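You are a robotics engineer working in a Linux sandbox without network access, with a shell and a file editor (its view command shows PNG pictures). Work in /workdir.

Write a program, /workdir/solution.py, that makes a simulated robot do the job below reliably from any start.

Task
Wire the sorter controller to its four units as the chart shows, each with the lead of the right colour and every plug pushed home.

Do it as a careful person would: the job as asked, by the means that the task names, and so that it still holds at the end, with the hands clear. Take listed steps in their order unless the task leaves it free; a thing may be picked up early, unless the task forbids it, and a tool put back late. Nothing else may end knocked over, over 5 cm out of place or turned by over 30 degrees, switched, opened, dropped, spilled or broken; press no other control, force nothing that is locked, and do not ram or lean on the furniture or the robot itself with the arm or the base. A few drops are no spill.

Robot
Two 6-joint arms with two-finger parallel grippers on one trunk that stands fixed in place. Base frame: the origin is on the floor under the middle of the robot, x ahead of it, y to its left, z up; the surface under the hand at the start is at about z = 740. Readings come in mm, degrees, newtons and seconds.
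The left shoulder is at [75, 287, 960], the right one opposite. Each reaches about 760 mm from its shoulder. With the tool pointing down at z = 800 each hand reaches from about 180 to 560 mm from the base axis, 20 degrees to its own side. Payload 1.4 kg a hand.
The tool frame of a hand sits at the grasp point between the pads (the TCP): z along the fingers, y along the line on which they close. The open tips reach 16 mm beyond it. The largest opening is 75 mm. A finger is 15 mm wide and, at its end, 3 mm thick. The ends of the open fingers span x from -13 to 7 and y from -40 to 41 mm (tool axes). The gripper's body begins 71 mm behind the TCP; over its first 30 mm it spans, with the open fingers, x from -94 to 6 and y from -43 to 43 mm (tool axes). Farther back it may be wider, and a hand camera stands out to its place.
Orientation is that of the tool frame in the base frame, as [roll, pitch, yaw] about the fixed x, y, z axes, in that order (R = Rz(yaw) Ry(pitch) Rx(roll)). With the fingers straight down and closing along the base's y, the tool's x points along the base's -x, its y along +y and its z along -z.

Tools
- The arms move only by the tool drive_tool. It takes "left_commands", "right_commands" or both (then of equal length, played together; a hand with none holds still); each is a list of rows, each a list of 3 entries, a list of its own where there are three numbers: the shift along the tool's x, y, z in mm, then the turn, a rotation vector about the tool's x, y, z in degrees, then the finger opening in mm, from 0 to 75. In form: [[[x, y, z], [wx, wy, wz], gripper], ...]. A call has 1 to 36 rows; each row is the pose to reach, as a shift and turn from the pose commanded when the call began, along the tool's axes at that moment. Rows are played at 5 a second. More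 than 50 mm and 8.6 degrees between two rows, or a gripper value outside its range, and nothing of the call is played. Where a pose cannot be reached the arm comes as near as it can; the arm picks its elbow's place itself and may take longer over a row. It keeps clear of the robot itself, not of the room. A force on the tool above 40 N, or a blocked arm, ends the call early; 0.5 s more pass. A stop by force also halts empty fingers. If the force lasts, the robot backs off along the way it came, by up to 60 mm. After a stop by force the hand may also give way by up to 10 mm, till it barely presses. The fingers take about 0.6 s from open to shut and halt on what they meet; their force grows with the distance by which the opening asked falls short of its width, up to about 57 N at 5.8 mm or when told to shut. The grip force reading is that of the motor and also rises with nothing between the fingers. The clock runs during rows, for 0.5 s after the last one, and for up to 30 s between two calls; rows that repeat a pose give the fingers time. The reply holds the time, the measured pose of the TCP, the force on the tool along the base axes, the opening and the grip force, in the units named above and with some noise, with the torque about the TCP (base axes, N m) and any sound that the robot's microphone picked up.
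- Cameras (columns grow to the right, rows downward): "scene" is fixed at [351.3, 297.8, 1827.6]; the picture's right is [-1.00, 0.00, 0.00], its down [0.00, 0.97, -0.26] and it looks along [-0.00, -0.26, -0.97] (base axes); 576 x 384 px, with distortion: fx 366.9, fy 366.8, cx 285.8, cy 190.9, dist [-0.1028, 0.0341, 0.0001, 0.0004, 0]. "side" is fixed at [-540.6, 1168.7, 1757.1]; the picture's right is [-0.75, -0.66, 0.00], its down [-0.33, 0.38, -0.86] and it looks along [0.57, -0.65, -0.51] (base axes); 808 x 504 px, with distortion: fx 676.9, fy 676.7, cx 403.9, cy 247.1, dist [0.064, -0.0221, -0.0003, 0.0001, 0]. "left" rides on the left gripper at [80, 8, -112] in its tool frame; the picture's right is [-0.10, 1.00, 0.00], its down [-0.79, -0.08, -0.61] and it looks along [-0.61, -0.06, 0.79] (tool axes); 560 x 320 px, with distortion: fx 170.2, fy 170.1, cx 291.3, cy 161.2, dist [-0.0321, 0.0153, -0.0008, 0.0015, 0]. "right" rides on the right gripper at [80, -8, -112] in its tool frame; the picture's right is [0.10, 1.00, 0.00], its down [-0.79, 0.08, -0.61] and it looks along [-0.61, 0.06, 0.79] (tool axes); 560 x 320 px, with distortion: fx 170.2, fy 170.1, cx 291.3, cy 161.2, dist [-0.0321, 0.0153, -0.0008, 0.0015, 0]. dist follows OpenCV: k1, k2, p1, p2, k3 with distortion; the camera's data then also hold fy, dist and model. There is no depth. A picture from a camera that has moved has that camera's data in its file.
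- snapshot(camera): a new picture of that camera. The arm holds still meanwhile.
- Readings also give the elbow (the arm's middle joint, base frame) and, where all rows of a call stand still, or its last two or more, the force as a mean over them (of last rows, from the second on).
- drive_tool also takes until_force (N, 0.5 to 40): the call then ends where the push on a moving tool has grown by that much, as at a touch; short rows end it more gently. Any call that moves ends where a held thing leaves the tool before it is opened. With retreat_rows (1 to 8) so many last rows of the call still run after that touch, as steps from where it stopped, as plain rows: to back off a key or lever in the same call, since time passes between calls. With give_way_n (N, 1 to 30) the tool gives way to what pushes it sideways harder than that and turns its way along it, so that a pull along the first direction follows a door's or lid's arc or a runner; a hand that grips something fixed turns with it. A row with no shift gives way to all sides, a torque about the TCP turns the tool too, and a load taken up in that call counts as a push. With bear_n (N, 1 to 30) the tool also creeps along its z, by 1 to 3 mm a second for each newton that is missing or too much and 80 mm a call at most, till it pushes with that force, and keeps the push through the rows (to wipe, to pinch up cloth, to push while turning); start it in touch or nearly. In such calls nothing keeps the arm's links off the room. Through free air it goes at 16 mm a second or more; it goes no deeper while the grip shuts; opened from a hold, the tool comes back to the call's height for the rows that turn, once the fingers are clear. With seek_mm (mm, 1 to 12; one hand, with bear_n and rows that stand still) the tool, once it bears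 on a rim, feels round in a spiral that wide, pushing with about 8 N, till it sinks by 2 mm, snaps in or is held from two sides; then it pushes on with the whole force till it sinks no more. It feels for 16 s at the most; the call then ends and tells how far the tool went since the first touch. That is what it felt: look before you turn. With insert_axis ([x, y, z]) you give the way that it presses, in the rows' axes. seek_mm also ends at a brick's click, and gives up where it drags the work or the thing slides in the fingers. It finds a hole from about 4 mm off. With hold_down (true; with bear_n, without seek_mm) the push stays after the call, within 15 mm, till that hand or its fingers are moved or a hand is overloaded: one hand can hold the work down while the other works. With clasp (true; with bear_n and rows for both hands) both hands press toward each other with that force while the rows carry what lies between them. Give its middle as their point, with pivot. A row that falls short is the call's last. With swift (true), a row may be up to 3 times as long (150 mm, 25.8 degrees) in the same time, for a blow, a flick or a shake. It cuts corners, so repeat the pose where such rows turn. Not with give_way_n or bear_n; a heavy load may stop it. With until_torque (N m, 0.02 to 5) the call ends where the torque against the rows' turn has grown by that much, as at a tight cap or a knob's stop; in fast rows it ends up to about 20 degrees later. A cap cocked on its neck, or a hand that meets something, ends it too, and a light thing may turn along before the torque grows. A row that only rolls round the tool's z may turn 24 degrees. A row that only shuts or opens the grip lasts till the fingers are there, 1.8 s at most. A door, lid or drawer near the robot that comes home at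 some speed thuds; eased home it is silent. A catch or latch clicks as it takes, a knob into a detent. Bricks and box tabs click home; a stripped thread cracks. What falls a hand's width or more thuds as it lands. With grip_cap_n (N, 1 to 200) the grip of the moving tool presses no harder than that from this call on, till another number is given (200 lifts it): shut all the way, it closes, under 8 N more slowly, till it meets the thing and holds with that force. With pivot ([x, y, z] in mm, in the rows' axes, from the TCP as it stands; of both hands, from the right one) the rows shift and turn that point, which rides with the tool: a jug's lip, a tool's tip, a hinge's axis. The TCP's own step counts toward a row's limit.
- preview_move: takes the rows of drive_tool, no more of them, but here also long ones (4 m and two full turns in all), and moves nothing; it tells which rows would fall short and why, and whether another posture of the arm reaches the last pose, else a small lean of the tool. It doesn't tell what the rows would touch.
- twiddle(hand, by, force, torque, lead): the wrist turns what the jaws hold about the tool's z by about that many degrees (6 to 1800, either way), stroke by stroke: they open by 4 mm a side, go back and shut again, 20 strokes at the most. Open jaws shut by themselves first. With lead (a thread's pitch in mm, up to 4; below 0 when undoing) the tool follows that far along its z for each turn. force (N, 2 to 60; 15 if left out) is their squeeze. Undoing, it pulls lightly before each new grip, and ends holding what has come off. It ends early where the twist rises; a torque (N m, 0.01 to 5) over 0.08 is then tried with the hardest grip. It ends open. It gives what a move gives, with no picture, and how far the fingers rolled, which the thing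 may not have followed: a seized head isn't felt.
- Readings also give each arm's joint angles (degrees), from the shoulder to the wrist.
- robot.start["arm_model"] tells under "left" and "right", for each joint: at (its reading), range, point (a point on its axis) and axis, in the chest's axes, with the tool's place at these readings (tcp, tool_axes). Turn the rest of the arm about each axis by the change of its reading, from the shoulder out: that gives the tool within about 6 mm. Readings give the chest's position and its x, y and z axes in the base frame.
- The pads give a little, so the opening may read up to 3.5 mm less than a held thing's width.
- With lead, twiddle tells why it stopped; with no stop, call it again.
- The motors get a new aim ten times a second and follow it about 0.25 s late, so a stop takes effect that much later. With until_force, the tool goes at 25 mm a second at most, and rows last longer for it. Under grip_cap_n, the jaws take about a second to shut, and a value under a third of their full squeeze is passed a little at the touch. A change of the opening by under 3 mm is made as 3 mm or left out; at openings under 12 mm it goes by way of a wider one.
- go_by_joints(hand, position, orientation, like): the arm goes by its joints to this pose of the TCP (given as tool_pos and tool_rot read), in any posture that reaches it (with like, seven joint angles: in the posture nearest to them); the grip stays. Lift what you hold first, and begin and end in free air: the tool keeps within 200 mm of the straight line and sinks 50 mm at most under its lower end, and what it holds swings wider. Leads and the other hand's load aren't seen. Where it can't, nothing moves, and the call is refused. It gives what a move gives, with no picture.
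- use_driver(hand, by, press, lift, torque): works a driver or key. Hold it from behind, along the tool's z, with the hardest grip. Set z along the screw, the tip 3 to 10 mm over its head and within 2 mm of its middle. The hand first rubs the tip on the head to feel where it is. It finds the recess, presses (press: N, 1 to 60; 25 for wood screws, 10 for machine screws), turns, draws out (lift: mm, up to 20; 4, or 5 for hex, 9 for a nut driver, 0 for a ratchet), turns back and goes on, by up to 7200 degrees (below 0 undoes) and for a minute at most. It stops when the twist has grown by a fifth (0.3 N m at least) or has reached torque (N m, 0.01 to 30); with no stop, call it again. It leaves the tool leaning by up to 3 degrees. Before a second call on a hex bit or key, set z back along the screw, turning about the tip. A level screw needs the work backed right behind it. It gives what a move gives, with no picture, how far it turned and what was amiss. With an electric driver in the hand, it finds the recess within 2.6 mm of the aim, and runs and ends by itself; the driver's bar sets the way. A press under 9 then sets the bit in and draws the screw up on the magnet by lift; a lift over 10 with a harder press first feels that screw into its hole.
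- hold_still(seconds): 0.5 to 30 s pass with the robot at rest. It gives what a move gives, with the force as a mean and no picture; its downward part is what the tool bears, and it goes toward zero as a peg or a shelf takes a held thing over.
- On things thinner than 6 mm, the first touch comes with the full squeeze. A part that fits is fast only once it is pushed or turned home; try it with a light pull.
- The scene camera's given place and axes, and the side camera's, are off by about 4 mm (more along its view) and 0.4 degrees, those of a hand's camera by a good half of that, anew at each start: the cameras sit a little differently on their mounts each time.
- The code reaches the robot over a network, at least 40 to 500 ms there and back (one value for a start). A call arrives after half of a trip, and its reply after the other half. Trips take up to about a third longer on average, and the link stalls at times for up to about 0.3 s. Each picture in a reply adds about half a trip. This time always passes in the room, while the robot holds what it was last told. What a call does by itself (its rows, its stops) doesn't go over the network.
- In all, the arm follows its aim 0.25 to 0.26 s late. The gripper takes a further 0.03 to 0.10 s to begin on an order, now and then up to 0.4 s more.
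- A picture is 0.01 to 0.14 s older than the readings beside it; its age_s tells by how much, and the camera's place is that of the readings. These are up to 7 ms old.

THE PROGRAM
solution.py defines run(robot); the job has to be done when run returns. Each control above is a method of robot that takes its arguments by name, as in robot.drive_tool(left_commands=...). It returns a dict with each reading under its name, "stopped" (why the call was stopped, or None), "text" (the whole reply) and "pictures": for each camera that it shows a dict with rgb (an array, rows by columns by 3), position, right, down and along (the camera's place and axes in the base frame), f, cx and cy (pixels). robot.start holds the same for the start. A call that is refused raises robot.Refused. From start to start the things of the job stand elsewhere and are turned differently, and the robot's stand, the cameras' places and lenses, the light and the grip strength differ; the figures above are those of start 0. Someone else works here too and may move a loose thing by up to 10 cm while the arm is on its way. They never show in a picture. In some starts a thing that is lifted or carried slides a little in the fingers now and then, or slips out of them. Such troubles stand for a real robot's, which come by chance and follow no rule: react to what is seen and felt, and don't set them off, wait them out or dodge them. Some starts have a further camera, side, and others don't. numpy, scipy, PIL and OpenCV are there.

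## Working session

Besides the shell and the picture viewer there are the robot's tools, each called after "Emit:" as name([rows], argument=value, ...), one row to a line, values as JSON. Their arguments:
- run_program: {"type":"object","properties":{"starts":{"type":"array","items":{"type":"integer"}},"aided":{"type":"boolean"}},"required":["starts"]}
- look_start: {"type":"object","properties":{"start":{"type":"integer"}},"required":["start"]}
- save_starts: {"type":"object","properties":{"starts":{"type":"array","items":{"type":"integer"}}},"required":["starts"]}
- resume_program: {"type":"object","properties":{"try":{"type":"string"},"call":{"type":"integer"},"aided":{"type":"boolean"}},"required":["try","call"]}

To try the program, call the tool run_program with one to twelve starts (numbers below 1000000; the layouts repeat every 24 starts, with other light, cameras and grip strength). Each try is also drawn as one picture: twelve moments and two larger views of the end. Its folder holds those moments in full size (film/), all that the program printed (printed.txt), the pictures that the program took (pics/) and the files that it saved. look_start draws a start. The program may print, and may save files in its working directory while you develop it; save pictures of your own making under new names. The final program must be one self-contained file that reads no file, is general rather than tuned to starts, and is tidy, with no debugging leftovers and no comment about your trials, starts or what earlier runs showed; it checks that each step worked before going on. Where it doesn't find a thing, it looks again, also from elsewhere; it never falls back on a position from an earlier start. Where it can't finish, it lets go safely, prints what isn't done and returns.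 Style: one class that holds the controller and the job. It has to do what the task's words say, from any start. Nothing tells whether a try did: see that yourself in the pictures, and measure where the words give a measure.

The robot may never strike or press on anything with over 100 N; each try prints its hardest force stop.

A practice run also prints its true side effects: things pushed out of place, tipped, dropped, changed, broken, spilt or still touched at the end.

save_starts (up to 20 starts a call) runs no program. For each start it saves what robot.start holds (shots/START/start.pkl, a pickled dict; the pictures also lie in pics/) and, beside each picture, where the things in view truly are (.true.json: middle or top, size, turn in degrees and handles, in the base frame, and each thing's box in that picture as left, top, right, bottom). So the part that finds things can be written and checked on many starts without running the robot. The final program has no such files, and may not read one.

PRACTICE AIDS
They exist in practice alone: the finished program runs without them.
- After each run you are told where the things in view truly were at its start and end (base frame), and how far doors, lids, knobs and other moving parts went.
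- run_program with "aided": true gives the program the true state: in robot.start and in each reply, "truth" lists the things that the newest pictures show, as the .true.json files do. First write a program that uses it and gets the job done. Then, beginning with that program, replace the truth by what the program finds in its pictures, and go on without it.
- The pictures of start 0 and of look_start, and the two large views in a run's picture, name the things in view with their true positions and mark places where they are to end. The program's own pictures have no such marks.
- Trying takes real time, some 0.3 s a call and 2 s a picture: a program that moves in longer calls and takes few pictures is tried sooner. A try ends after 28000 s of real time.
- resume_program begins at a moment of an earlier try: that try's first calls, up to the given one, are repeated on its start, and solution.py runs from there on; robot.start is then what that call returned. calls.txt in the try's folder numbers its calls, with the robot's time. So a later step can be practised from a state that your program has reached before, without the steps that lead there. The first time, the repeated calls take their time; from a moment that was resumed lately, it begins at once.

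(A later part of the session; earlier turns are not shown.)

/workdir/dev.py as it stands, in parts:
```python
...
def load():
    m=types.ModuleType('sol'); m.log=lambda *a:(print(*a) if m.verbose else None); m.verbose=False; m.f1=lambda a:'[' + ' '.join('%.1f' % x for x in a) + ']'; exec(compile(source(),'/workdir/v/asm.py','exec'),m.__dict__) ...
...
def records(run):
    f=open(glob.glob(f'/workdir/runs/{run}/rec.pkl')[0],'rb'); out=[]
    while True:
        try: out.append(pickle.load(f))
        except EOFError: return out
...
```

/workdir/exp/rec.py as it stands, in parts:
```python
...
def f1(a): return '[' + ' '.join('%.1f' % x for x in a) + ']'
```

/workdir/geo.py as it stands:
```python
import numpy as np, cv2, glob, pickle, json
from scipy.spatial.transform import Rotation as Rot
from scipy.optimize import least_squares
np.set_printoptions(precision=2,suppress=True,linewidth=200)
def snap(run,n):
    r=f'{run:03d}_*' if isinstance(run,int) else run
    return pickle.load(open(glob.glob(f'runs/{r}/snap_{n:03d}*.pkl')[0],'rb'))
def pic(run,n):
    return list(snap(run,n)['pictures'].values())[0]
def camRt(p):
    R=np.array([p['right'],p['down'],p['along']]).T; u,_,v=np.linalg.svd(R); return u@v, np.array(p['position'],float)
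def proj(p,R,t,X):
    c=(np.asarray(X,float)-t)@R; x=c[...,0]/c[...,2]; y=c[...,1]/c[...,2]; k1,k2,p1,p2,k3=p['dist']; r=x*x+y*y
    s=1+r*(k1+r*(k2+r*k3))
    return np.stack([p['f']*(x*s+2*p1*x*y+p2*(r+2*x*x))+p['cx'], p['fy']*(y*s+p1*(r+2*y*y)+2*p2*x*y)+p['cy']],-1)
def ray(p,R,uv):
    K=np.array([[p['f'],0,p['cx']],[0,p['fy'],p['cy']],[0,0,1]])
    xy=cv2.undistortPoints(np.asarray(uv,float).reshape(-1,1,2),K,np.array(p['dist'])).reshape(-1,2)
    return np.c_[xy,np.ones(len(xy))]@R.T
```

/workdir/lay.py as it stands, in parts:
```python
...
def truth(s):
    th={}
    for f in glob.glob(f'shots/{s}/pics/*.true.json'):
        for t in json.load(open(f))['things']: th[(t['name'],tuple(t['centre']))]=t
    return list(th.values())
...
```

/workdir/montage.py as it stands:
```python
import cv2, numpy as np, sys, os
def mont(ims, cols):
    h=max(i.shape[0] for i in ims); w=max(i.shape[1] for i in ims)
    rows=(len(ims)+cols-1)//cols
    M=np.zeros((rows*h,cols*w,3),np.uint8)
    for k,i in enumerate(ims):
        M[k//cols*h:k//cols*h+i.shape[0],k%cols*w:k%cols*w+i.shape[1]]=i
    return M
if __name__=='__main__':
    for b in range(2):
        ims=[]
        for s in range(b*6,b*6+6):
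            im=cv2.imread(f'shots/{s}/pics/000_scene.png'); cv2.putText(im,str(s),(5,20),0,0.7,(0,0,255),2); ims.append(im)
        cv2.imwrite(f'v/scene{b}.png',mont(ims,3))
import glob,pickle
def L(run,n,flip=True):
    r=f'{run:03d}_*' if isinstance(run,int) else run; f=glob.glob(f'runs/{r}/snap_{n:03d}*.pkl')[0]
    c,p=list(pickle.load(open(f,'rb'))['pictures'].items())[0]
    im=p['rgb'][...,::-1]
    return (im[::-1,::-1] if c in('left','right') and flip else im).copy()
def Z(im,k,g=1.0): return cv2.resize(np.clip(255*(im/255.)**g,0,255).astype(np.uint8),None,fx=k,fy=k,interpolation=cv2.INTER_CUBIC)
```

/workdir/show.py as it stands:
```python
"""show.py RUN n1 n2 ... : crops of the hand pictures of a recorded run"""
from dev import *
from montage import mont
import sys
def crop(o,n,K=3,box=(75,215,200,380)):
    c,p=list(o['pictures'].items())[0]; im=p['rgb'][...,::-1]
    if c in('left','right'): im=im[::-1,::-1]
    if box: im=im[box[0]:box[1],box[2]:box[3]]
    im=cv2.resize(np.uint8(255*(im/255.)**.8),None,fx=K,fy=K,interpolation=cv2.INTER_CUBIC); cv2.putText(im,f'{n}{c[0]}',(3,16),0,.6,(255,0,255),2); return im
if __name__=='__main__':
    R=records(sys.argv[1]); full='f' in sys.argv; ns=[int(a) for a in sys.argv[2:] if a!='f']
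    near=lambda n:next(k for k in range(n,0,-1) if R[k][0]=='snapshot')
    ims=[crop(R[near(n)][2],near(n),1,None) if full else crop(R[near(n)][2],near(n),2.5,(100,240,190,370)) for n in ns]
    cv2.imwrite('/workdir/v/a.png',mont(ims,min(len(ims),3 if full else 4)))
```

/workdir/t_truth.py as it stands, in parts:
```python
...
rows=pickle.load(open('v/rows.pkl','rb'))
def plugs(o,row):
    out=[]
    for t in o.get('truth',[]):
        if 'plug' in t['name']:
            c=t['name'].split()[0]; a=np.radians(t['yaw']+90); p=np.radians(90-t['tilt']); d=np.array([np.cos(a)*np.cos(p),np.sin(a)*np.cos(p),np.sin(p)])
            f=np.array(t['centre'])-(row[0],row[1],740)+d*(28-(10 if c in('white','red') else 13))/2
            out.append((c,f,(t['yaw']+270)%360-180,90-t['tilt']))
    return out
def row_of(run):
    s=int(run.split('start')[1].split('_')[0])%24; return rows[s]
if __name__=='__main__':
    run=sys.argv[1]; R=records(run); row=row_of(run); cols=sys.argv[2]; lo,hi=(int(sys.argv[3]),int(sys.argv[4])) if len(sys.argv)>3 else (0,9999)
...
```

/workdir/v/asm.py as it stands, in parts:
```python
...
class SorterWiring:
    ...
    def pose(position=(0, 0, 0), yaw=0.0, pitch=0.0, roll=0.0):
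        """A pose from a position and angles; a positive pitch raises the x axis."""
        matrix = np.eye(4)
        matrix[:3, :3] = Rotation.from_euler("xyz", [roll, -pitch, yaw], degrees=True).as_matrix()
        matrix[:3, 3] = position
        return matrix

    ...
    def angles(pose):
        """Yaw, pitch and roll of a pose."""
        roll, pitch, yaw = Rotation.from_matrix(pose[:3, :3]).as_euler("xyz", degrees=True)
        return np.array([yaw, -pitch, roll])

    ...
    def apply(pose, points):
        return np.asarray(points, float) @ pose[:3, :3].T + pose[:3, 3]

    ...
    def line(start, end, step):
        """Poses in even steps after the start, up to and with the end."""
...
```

```bash
cd /workdir && cat > t_inhand.py <<'E'
from dev import *
from t_truth import plugs,row_of
from montage import mont
from show import crop
import sys
m=load(); S=m.SorterWiring
def notes(run):
    f=open(f'runs/{run}/notes.pkl','rb'); out=[]
    while True:
        try: out.append(pickle.load(f))
        except EOFError: return out
if __name__=='__main__':
  ims=[]
  for run in sys.argv[1:]:
    R=records(run); row=row_of(run)
    for n,tag,P in notes(run):
        if tag=='grip' and P[2,3]>20:
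            c,f,a,p=min(plugs(R[n][2],row),key=lambda x:np.linalg.norm(x[1]-P[:3,3]))
            print(run,n,c,m.f1(P[:3,3]-f),m.f1(S.angles(P)[:2]),a,p)
            im=crop(R[n][2],n,4,(125,195,235,315)); cv2.putText(im,f'p{p}',(3,40),0,.6,(255,0,255),2); ims.append(im)
  cv2.imwrite('v/a.png',mont(ims[:24],6)); cv2.imwrite('v/b.png',mont(ims[24:48],6))
E
python3 t_inhand.py 013_start0 013_start20 013_start7 013_start12
```

```text
013_start0 23 yellow [3.5 0.2 -0.8] [0.3 -0.6] 0.0 1
013_start0 45 red [3.7 -0.2 -1.3] [-0.3 -0.9] 0.0 2
013_start0 94 blue [1.4 0.6 -0.8] [-1.0 -1.8] 0.0 1
013_start0 117 yellow [0.6 0.5 0.3] [-0.5 0.8] 0.0 0
013_start0 139 red [2.6 0.8 -0.1] [0.4 0.3] 1.0 -2
013_start0 162 white [-2.6 0.3 5.5] [-0.5 0.9] 0.0 -17
013_start0 172 white [-1.4 -0.2 5.6] [-0.7 5.8] 0.0 -18
013_start0 205 white [1.4 0.5 -0.3] [-0.3 -0.3] 0.0 0
013_start0 228 white [1.1 0.6 -1.1] [0.3 1.2] 0.0 -2
013_start0 250 blue [-5.8 0.2 2.7] [0.1 0.0] 0.0 -1
013_start20 24 yellow [3.0 0.4 -0.7] [-0.3 -0.1] -1.0 1
013_start20 47 white [-0.2 -0.3 1.1] [-0.3 1.8] 1.0 -10
013_start20 57 white [-0.5 -0.4 1.5] [1.6 4.0] 2.0 -11
013_start20 82 blue [2.5 -0.5 -0.6] [-0.2 -0.2] 0.0 0
013_start20 119 white [1.4 0.5 -0.3] [0.2 -0.4] 0.0 1
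013_start20 146 white [-1.5 0.6 1.1] [-0.5 2.8] -2.0 -3
013_start20 180 red [1.5 1.0 -0.2] [0.8 -0.8] 1.0 0
013_start20 203 yellow [3.7 -0.1 -1.6] [-0.2 0.5] -1.0 3
013_start20 232 blue [2.3 -0.3 -1.2] [-0.3 -1.2] 1.0 1
013_start20 258 white [-1.3 -0.5 -2.4] [-0.1 -1.6] 1.0 11
013_start20 285 red [0.6 0.4 1.6] [-1.3 -0.0] -2.0 -2
013_start7 24 yellow [0.4 1.7 1.4] [-0.1 1.3] 0.0 -1
013_start7 46 white [-1.2 1.0 1.1] [0.7 1.7] 0.0 -4
013_start7 69 blue [1.6 0.2 -0.7] [-0.0 -1.6] 0.0 1
013_start7 106 red [2.0 0.5 -0.9] [2.9 -1.5] 3.0 1
013_start7 129 white [0.3 0.5 -0.0] [-0.0 -0.3] 1.0 1
013_start7 152 yellow [-0.6 1.3 1.5] [-0.2 -3.4] -1.0 3
013_start7 243 blue [3.5 -0.7 -0.4] [-0.1 0.1] 0.0 2
013_start12 24 yellow [8.8 -0.6 -2.3] [-0.1 -1.2] -1.0 1
013_start12 48 white [0.1 -0.3 0.3] [0.2 -0.6] 1.0 1
013_start12 71 blue [2.4 0.2 -0.6] [0.2 -1.0] 0.0 0
013_start12 149 red [4.0 0.1 -0.9] [0.2 -0.1] 0.0 0
013_start12 176 blue [2.6 0.3 0.1] [-0.4 2.5] 0.0 -1
013_start12 185 blue [2.7 0.9 0.7] [-0.5 4.1] 0.0 -1
013_start12 201 white [-2.3 1.0 -0.0] [0.4 -0.8] 0.0 -1
013_start12 236 blue [3.2 -1.7 -0.5] [-0.2 -0.1] 0.0 -1
```

View /workdir/v/a.png

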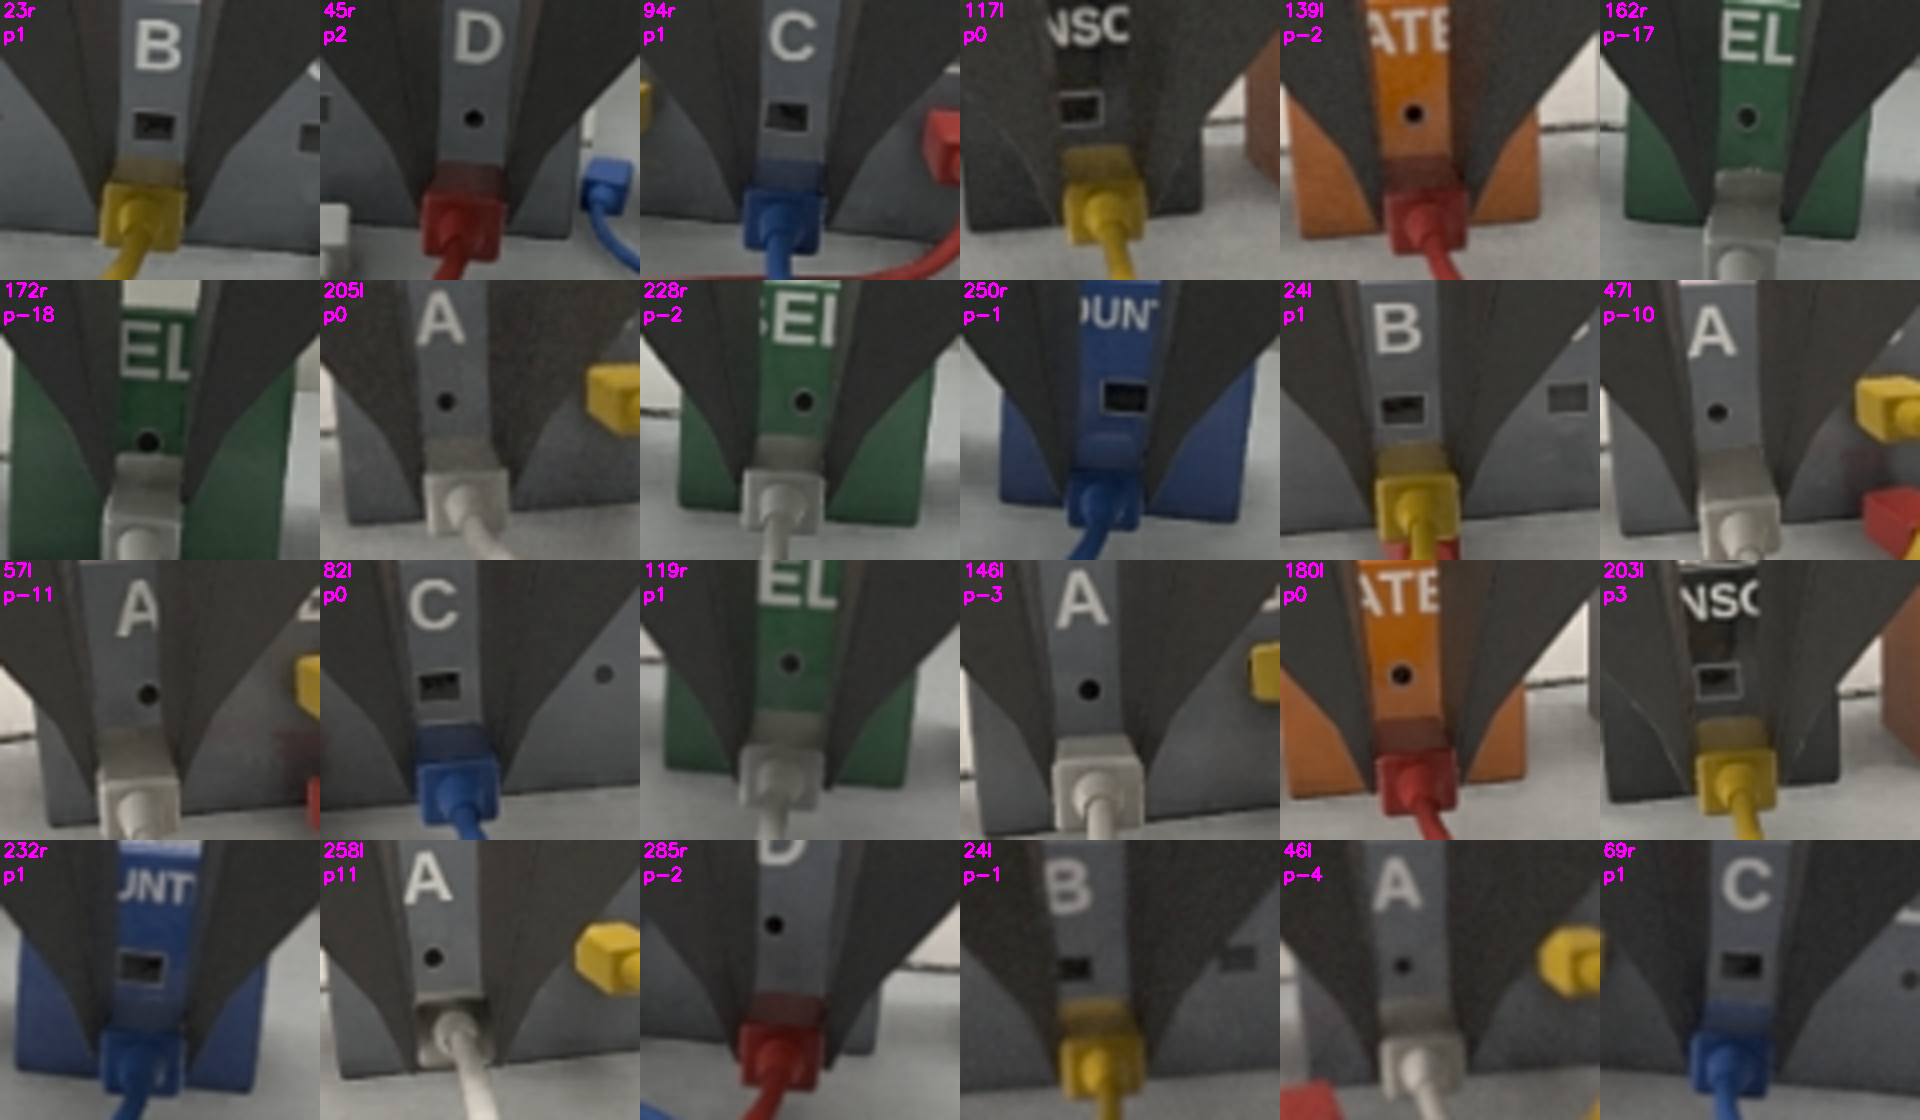

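```bash
cd /workdir && sed -i 's/p=np.radians(90-t\[.tilt.\])/p=np.radians(t["tilt"]-90)/; s/,90-t\[.tilt.\]))/,t["tilt"]-90))/' t_truth.py && cat > t_slip.py <<'E'
from t_inhand import *
for run in sys.argv[1:]:
    R=records(run); row=row_of(run); N=notes(run); looks={n:v for n,t,v in N if t=='look'}
    for n,tag,P in N:
        if tag=='grip':
            c,f,a,p=min(plugs(R[n][2],row),key=lambda x:np.linalg.norm(x[1]-P[:3,3]))
            T=looks[n][1]; G=S.pose(f,a,p); tip=S.apply(np.linalg.inv(G)@T,S.FINGERTIP); tilt=np.degrees(np.arcsin(T[2,2]))+90
            print(run[4:],n,c[0],'low ' if P[2,3]<20 else 'high','tip',m.f1(tip),'rel tilt %.0f'%(tilt-p),end='\n' if P[2,3]>20 else '   ->  ')
E
python3 t_slip.py 013_start0 013_start20 013_start7 013_start12
```

```text
start0 21 y low  tip [-17.4 4.3 -6.4] rel tilt 42   ->  start0 23 y high tip [-17.1 4.4 -6.3] rel tilt 42
start0 43 r low  tip [-16.3 4.2 -5.2] rel tilt 40   ->  start0 45 r high tip [-16.0 3.9 -5.1] rel tilt 40
start0 92 b low  tip [-20.5 2.3 -6.2] rel tilt 40   ->  start0 94 b high tip [-18.1 5.0 -5.9] rel tilt 39
start0 115 y low  tip [-21.0 2.3 -7.0] rel tilt 38   ->  start0 117 y high tip [-20.7 2.2 -6.7] rel tilt 38
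start0 137 r low  tip [-17.0 3.1 -4.7] rel tilt 38   ->  start0 139 r high tip [-16.2 2.6 -5.6] rel tilt 37
start0 160 w low  tip [-20.7 4.7 -3.6] rel tilt 37   ->  start0 162 w high tip [-21.7 4.5 3.5] rel tilt 22
start0 172 w high tip [-20.5 4.4 3.0] rel tilt 26
start0 203 w low  tip [-16.5 1.5 -4.7] rel tilt 38   ->  start0 205 w high tip [-16.8 2.7 -5.7] rel tilt 39
start0 226 w low  tip [-18.1 4.2 -5.6] rel tilt 38   ->  start0 228 w high tip [-17.8 4.8 -7.8] rel tilt 38
start0 248 b low  tip [-24.1 4.4 -3.2] rel tilt 39   ->  start0 250 b high tip [-24.3 4.5 -3.9] rel tilt 39
start20 22 y low  tip [-16.5 -0.1 -3.9] rel tilt 40   ->  start20 24 y high tip [-16.1 -0.2 -4.1] rel tilt 40
start20 45 w low  tip [-16.4 0.6 -2.3] rel tilt 38   ->  start20 47 w high tip [-17.6 -0.0 -1.0] rel tilt 31
start20 57 w high tip [-17.4 -0.3 -1.0] rel tilt 31
start20 80 b low  tip [-16.4 -0.7 -3.4] rel tilt 39   ->  start20 82 b high tip [-16.3 -0.5 -3.6] rel tilt 38
start20 117 w low  tip [-20.1 -1.0 -6.0] rel tilt 38   ->  start20 119 w high tip [-18.6 2.7 -7.3] rel tilt 38
start20 144 w low  tip [-4.2 0.0 -5.2] rel tilt 48   ->  start20 146 w high tip [-3.7 -0.3 -4.9] rel tilt 47
start20 178 r low  tip [-19.1 1.3 -4.5] rel tilt 38   ->  start20 180 r high tip [-18.1 0.1 -4.9] rel tilt 38
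start20 201 y low  tip [-21.4 -0.4 -5.0] rel tilt 41   ->  start20 203 y high tip [-19.9 -0.1 -5.3] rel tilt 41
start20 230 b low  tip [-17.1 2.5 -7.1] rel tilt 41   ->  start20 232 b high tip [-16.2 2.8 -6.5] rel tilt 40
start20 256 w low  tip [-22.2 -0.6 -9.2] rel tilt 49   ->  start20 258 w high tip [-21.9 -0.1 -8.8] rel tilt 49
start20 283 r low  tip [-18.5 1.3 -5.5] rel tilt 37   ->  start20 285 r high tip [-17.2 2.4 -5.9] rel tilt 38
start7 22 y low  tip [-18.6 2.4 -3.6] rel tilt 38   ->  start7 24 y high tip [-17.8 3.1 -3.6] rel tilt 38
start7 44 w low  tip [-18.3 3.6 -4.3] rel tilt 38   ->  start7 46 w high tip [-19.5 2.1 -4.4] rel tilt 36
start7 67 b low  tip [-16.7 1.0 -4.8] rel tilt 40   ->  start7 69 b high tip [-16.3 0.6 -4.7] rel tilt 40
start7 104 r low  tip [-16.7 -0.0 -4.1] rel tilt 38   ->  start7 106 r high tip [-15.4 0.9 -4.5] rel tilt 39
start7 127 w low  tip [-19.2 1.0 -6.2] rel tilt 38   ->  start7 129 w high tip [-18.0 1.4 -7.4] rel tilt 38
start7 150 y low  tip [-18.7 1.3 -5.7] rel tilt 42   ->  start7 152 y high tip [-20.1 2.2 -3.8] rel tilt 41
start7 241 b low  tip [-16.8 1.1 -5.2] rel tilt 40   ->  start7 243 b high tip [-15.9 -0.4 -5.5] rel tilt 40
start12 22 y low  tip [-10.7 0.4 -5.9] rel tilt 38   ->  start12 24 y high tip [-9.7 -0.0 -6.3] rel tilt 38
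start12 46 w low  tip [-18.7 0.5 -4.8] rel tilt 40   ->  start12 48 w high tip [-19.6 -0.1 -5.1] rel tilt 40
start12 69 b low  tip [-16.1 2.3 -4.5] rel tilt 40   ->  start12 71 b high tip [-15.5 0.8 -4.4] rel tilt 40
start12 147 r low  tip [-16.5 0.5 -3.8] rel tilt 39   ->  start12 149 r high tip [-15.3 0.2 -5.4] rel tilt 38
start12 174 b low  tip [-8.9 0.5 -3.1] rel tilt 42   ->  start12 176 b high tip [-8.6 1.5 -3.7] rel tilt 42
start12 185 b high tip [-8.3 1.8 -3.9] rel tilt 43
start12 199 w low  tip [-24.2 -2.4 -5.2] rel tilt 38   ->  start12 201 w high tip [-22.9 1.9 -4.4] rel tilt 37
start12 234 b low  tip [-18.7 -0.2 -4.8] rel tilt 40   ->  start12 236 b high tip [-17.4 -0.5 -5.2] rel tilt 38
```

```bash
cd /workdir && python3 show.py 013_start7 83 87 89 96 104 106 108 117 164 f && cp v/a.png v/b.png && python3 show.py 013_start12 61 81 86 89 91 98 101 103 117 f; python3 t_truth.py 013_start7 rby 76 170; python3 t_truth.py 013_start12 ry 0 140
```

```text
90 r(-29,88,7|-7,0) ; 91 y(-25,311,7|14,0) y(-2,24,37|12,2) r(-110,273,7|28,0) r(-42,-14,13|19,-3) ; 92 y(-61,212,7|1,0) r(-111,265,7|21,0) r(-41,-19,7|19,0) ; 93 y(-65,210,7|-32,0) y(-3,24,37|6,2) ; 103 r(-40,-20,7|16,0) b(-20,-314,7|-9,0) ; 105 y(-64,210,7|-35,-2) r(-113,264,7|29,0) r(-45,-49,35|3,-1) b(-4,-26,39|12,-6) b(-25,-297,7|15,0) ; 107 r(-115,264,7|35,0) r(-41,-53,31|5,-3) ; 109 y(-52,179,7|-39,-5) r(-112,246,7|55,0) r(-10,-85,37|2,-2) b(-8,-33,38|81,-11) b(-25,-298,7|26,0) ; 110 y(-53,178,7|-42,-4) r(-105,247,7|43,0) r(-9,-75,38|-1,0) b(-8,-22,35|81,-15) b(-24,-302,7|20,0) ; 111 b(-8,-24,30|83,-23) ; 112 r(-0,-75,38|0,1) b(-15,-24,29|103,-23) ; 114 b(-9,-18,25|91,-27) b(-25,-312,7|15,0) ; 115 b(-9,-13,10|65,-27) b(-24,-315,7|11,0) ; 151 y(-45,289,31|-1,-3) r(-106,245,7|43,0) ; 153 y(-20,289,35|0,0)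 ; 155 y(-12,290,36|0,0) ; 156 y(-11,291,38|-2,1) ; 157 y(0,290,38|0,1) ; 
0 y(-128,401,9|-2,-2) y(-144,28,9|-5,0) r(-85,321,7|13,0) r(-20,38,7|13,0) ; 21 y(-143,27,7|-4,0) ; 23 y(-129,404,7|2,0) y(-52,25,34|-1,-1) ; 25 y(-30,26,39|0,0) ; 27 y(-20,23,41|-1,0) ; 28 y(-129,404,7|6,0) y(-14,32,44|0,1) ; 29 y(-12,22,42|0,0) ; 30 y(-11,25,38|-1,0) ; 31 y(0,25,38|0,1) ; 90 y(-128,405,7|10,0) ; 93 r(-18,57,10|24,5) ; 94 y(-128,406,7|36,0) y(-1,25,38|4,0) r(-19,57,7|25,0) ; 95 y(-127,405,7|22,0) ; 104 r(-14,58,7|23,0) ; 105 y(-169,249,7|26,0) y(-2,25,38|9,1) r(-159,167,7|17,0) r(-84,40,6|89,-10) ; 106 y(-197,-193,-212|-157,-67) y(-2,25,38|5,1) r(-160,167,7|0,0) r(-81,14,7|80,0) ; 107 y(-165,-106,-267|-173,-68) ; 108 y(-298,145,-280|151,-45) ; 109 y(-230,-32,-303|178,-78) ; 110 y(-256,-4,-308|177,-76) ; 111 y(-234,40,-311|170,-66) ; 112 y(-240,10,-310|173,-72) ; 113 y(-255,91,-304|164,-56) ; 114 y(-244,84,-306|164,-57) ; 115 y(-253,45,-310|169,-66) ; 116 y(-252,52,-310|168,-64) ; 
```

View /workdir/v/b.png

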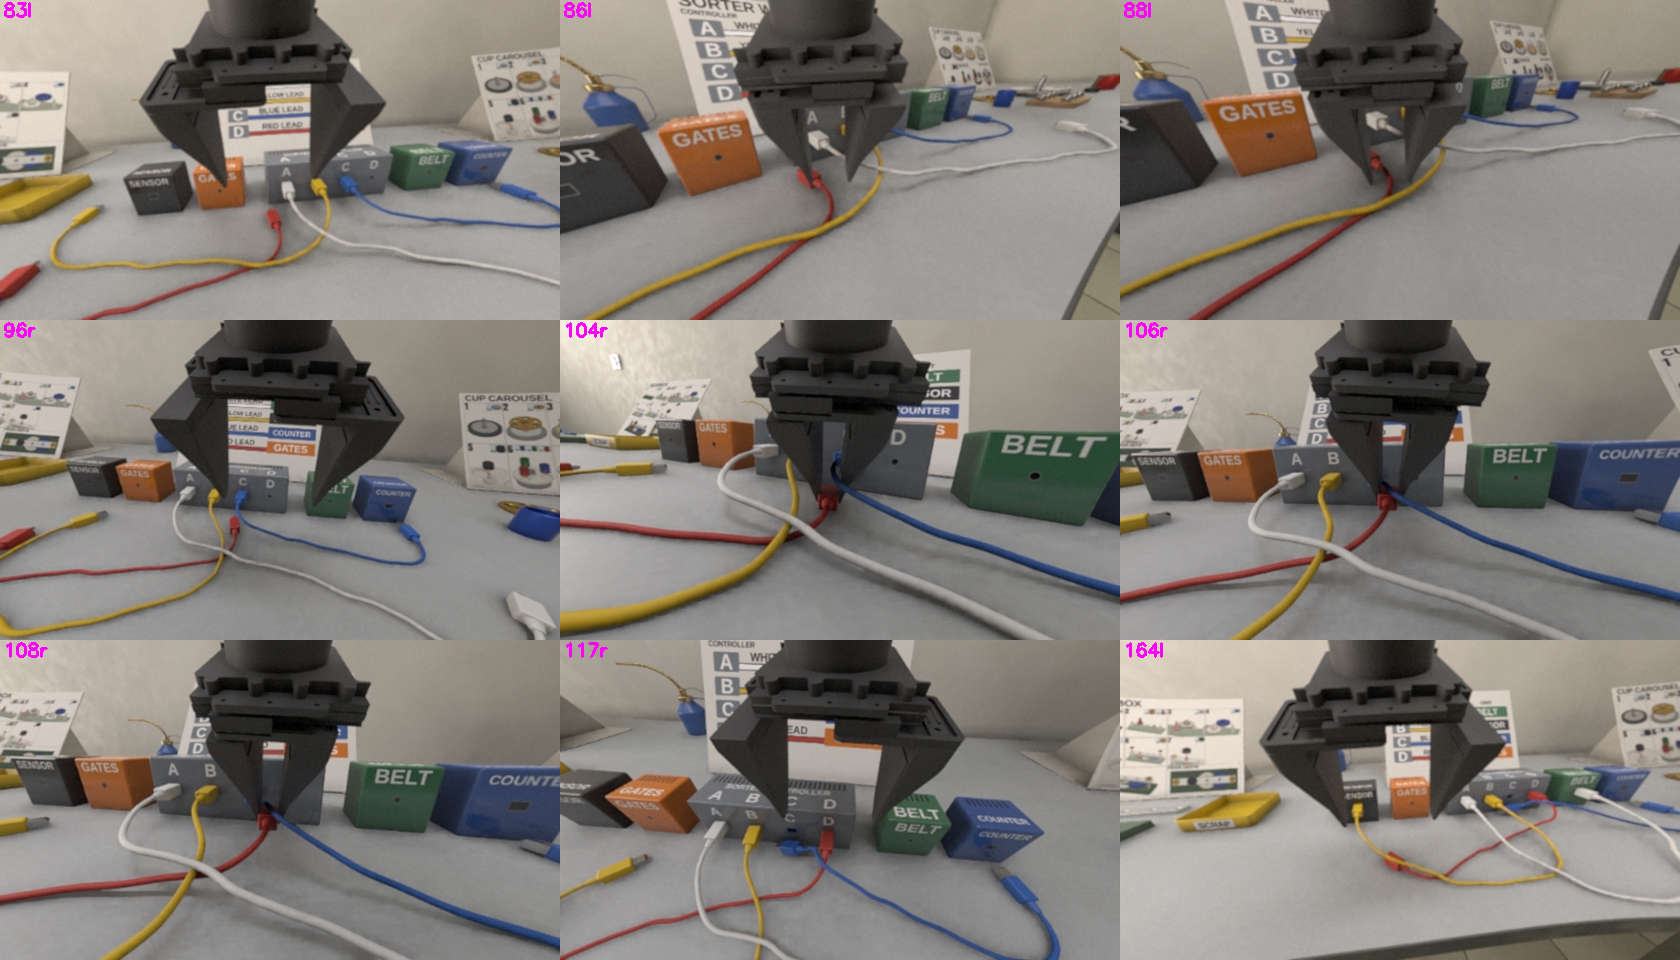

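View /workdir/v/a.png

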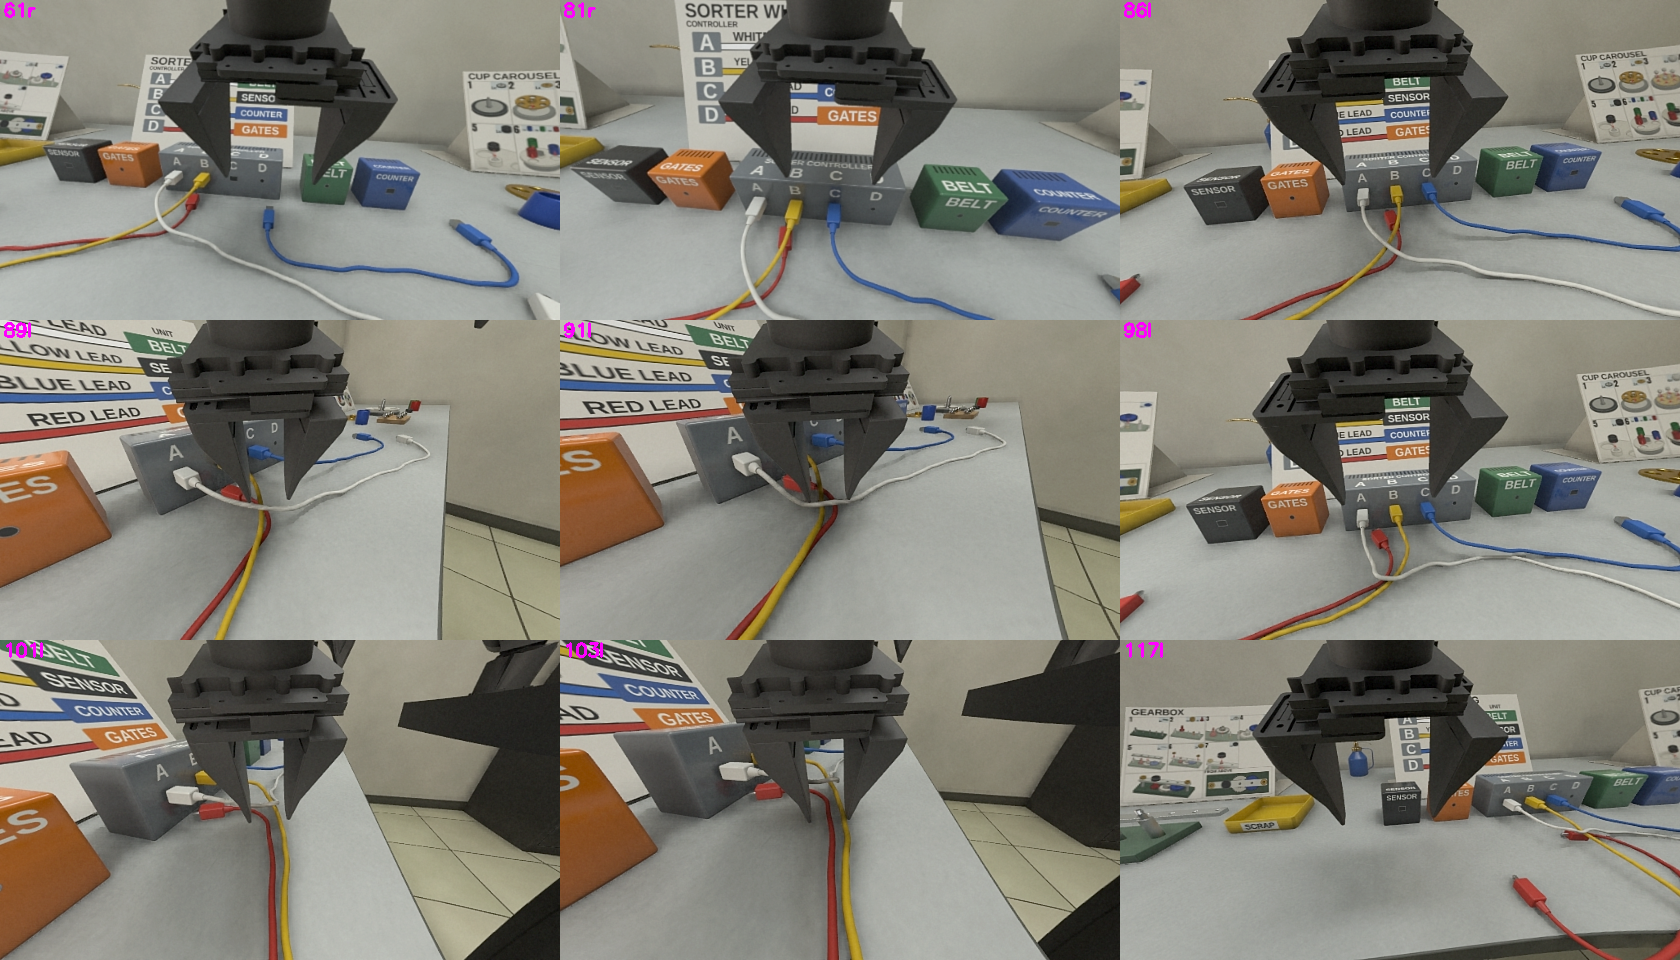

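View /workdir/v/lay0.png

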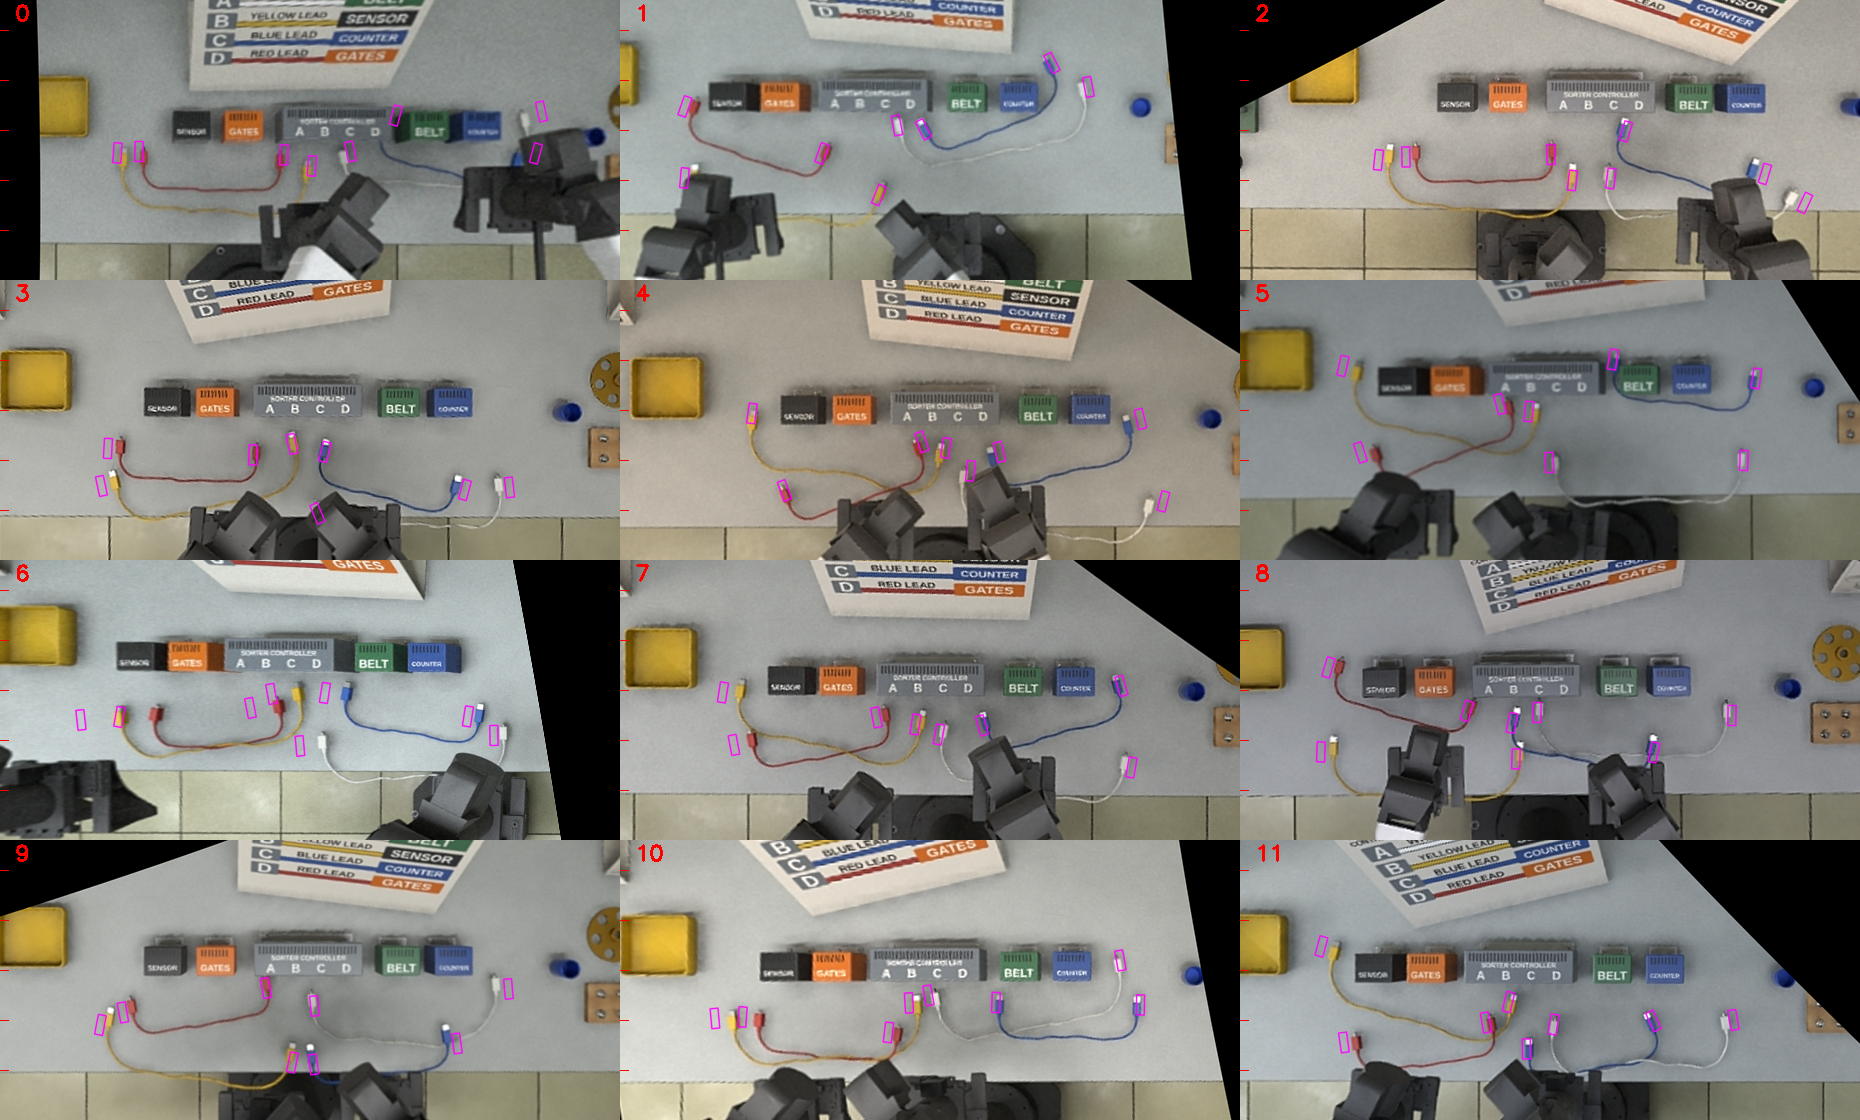

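```bash
cd /workdir && python3 - <<'E'
import pickle,numpy as np,cv2
from lay import truth
from t_truth import plugs,rows
from montage import mont
COL={'white':(255,255,255),'yellow':(0,220,255),'red':(0,0,230),'blue':(255,120,0)}
ims=[]
for s in range(24):
    T=truth(s); row=rows[s]; k=.6
    im=np.full((230,630,3),90,np.uint8)
    px=lambda x,y:(int((525-y)*k),int((110-x)*k))
    for y,w,d in((290,76,58),(185,76,58),(0,216,66),(-185,76,58),(-290,76,58)): cv2.rectangle(im,px(0,y-w/2),px(d,y+w/2),(40,40,40),-1)
    for y,c in((290,'yellow'),(185,'red'),(75,'white'),(25,'yellow'),(-25,'blue'),(-75,'red'),(-185,'white'),(-290,'blue')): cv2.circle(im,px(6,y),3,COL[c],-1)
    cv2.line(im,px(-215,525),px(-215,-525),(0,0,0))
    out=[]
    for c,f,a,p in plugs({'truth':T},row):
        d=np.array([np.cos(np.radians(a)),np.sin(np.radians(a))]); cv2.line(im,px(*f[:2]),px(*(f[:2]-28*d)),COL[c],9); cv2.line(im,px(*(f[:2]+10*d)),px(*(f[:2]-44*d)),COL[c],3)
        out.append((c,f,a))
    for c in COL:
        q=[(f,a) for cc,f,a in out if cc==c]
        q=[x for i,x in enumerate(q) if all(np.linalg.norm(x[0]-y[0])>5 for y in q[:i])]
        if len(q)==2:
            P=[]
            for (f,a),sg,other in zip(q,(1,-1),q[::-1]):
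                d=np.array([np.cos(np.radians(a)),np.sin(np.radians(a))]); u=other[0][:2]-f[:2]; u/=np.linalg.norm(u); D=100 if c in('white','yellow') else 92
                P+=[f[:2]-44*d,f[:2]-(D-25)*d,f[:2]-D*d+25*u][::sg]
            cv2.polylines(im,[np.array([px(*p) for p in P])],False,COL[c],1,cv2.LINE_AA)
    cv2.putText(im,str(s),(5,20),0,.7,(0,255,0),2); cv2.rectangle(im,(0,0),(629,229),(0,0,0)); ims.append(im)
cv2.imwrite('v/lays.png',mont(ims,3))
E
```

```text
(no output)
```

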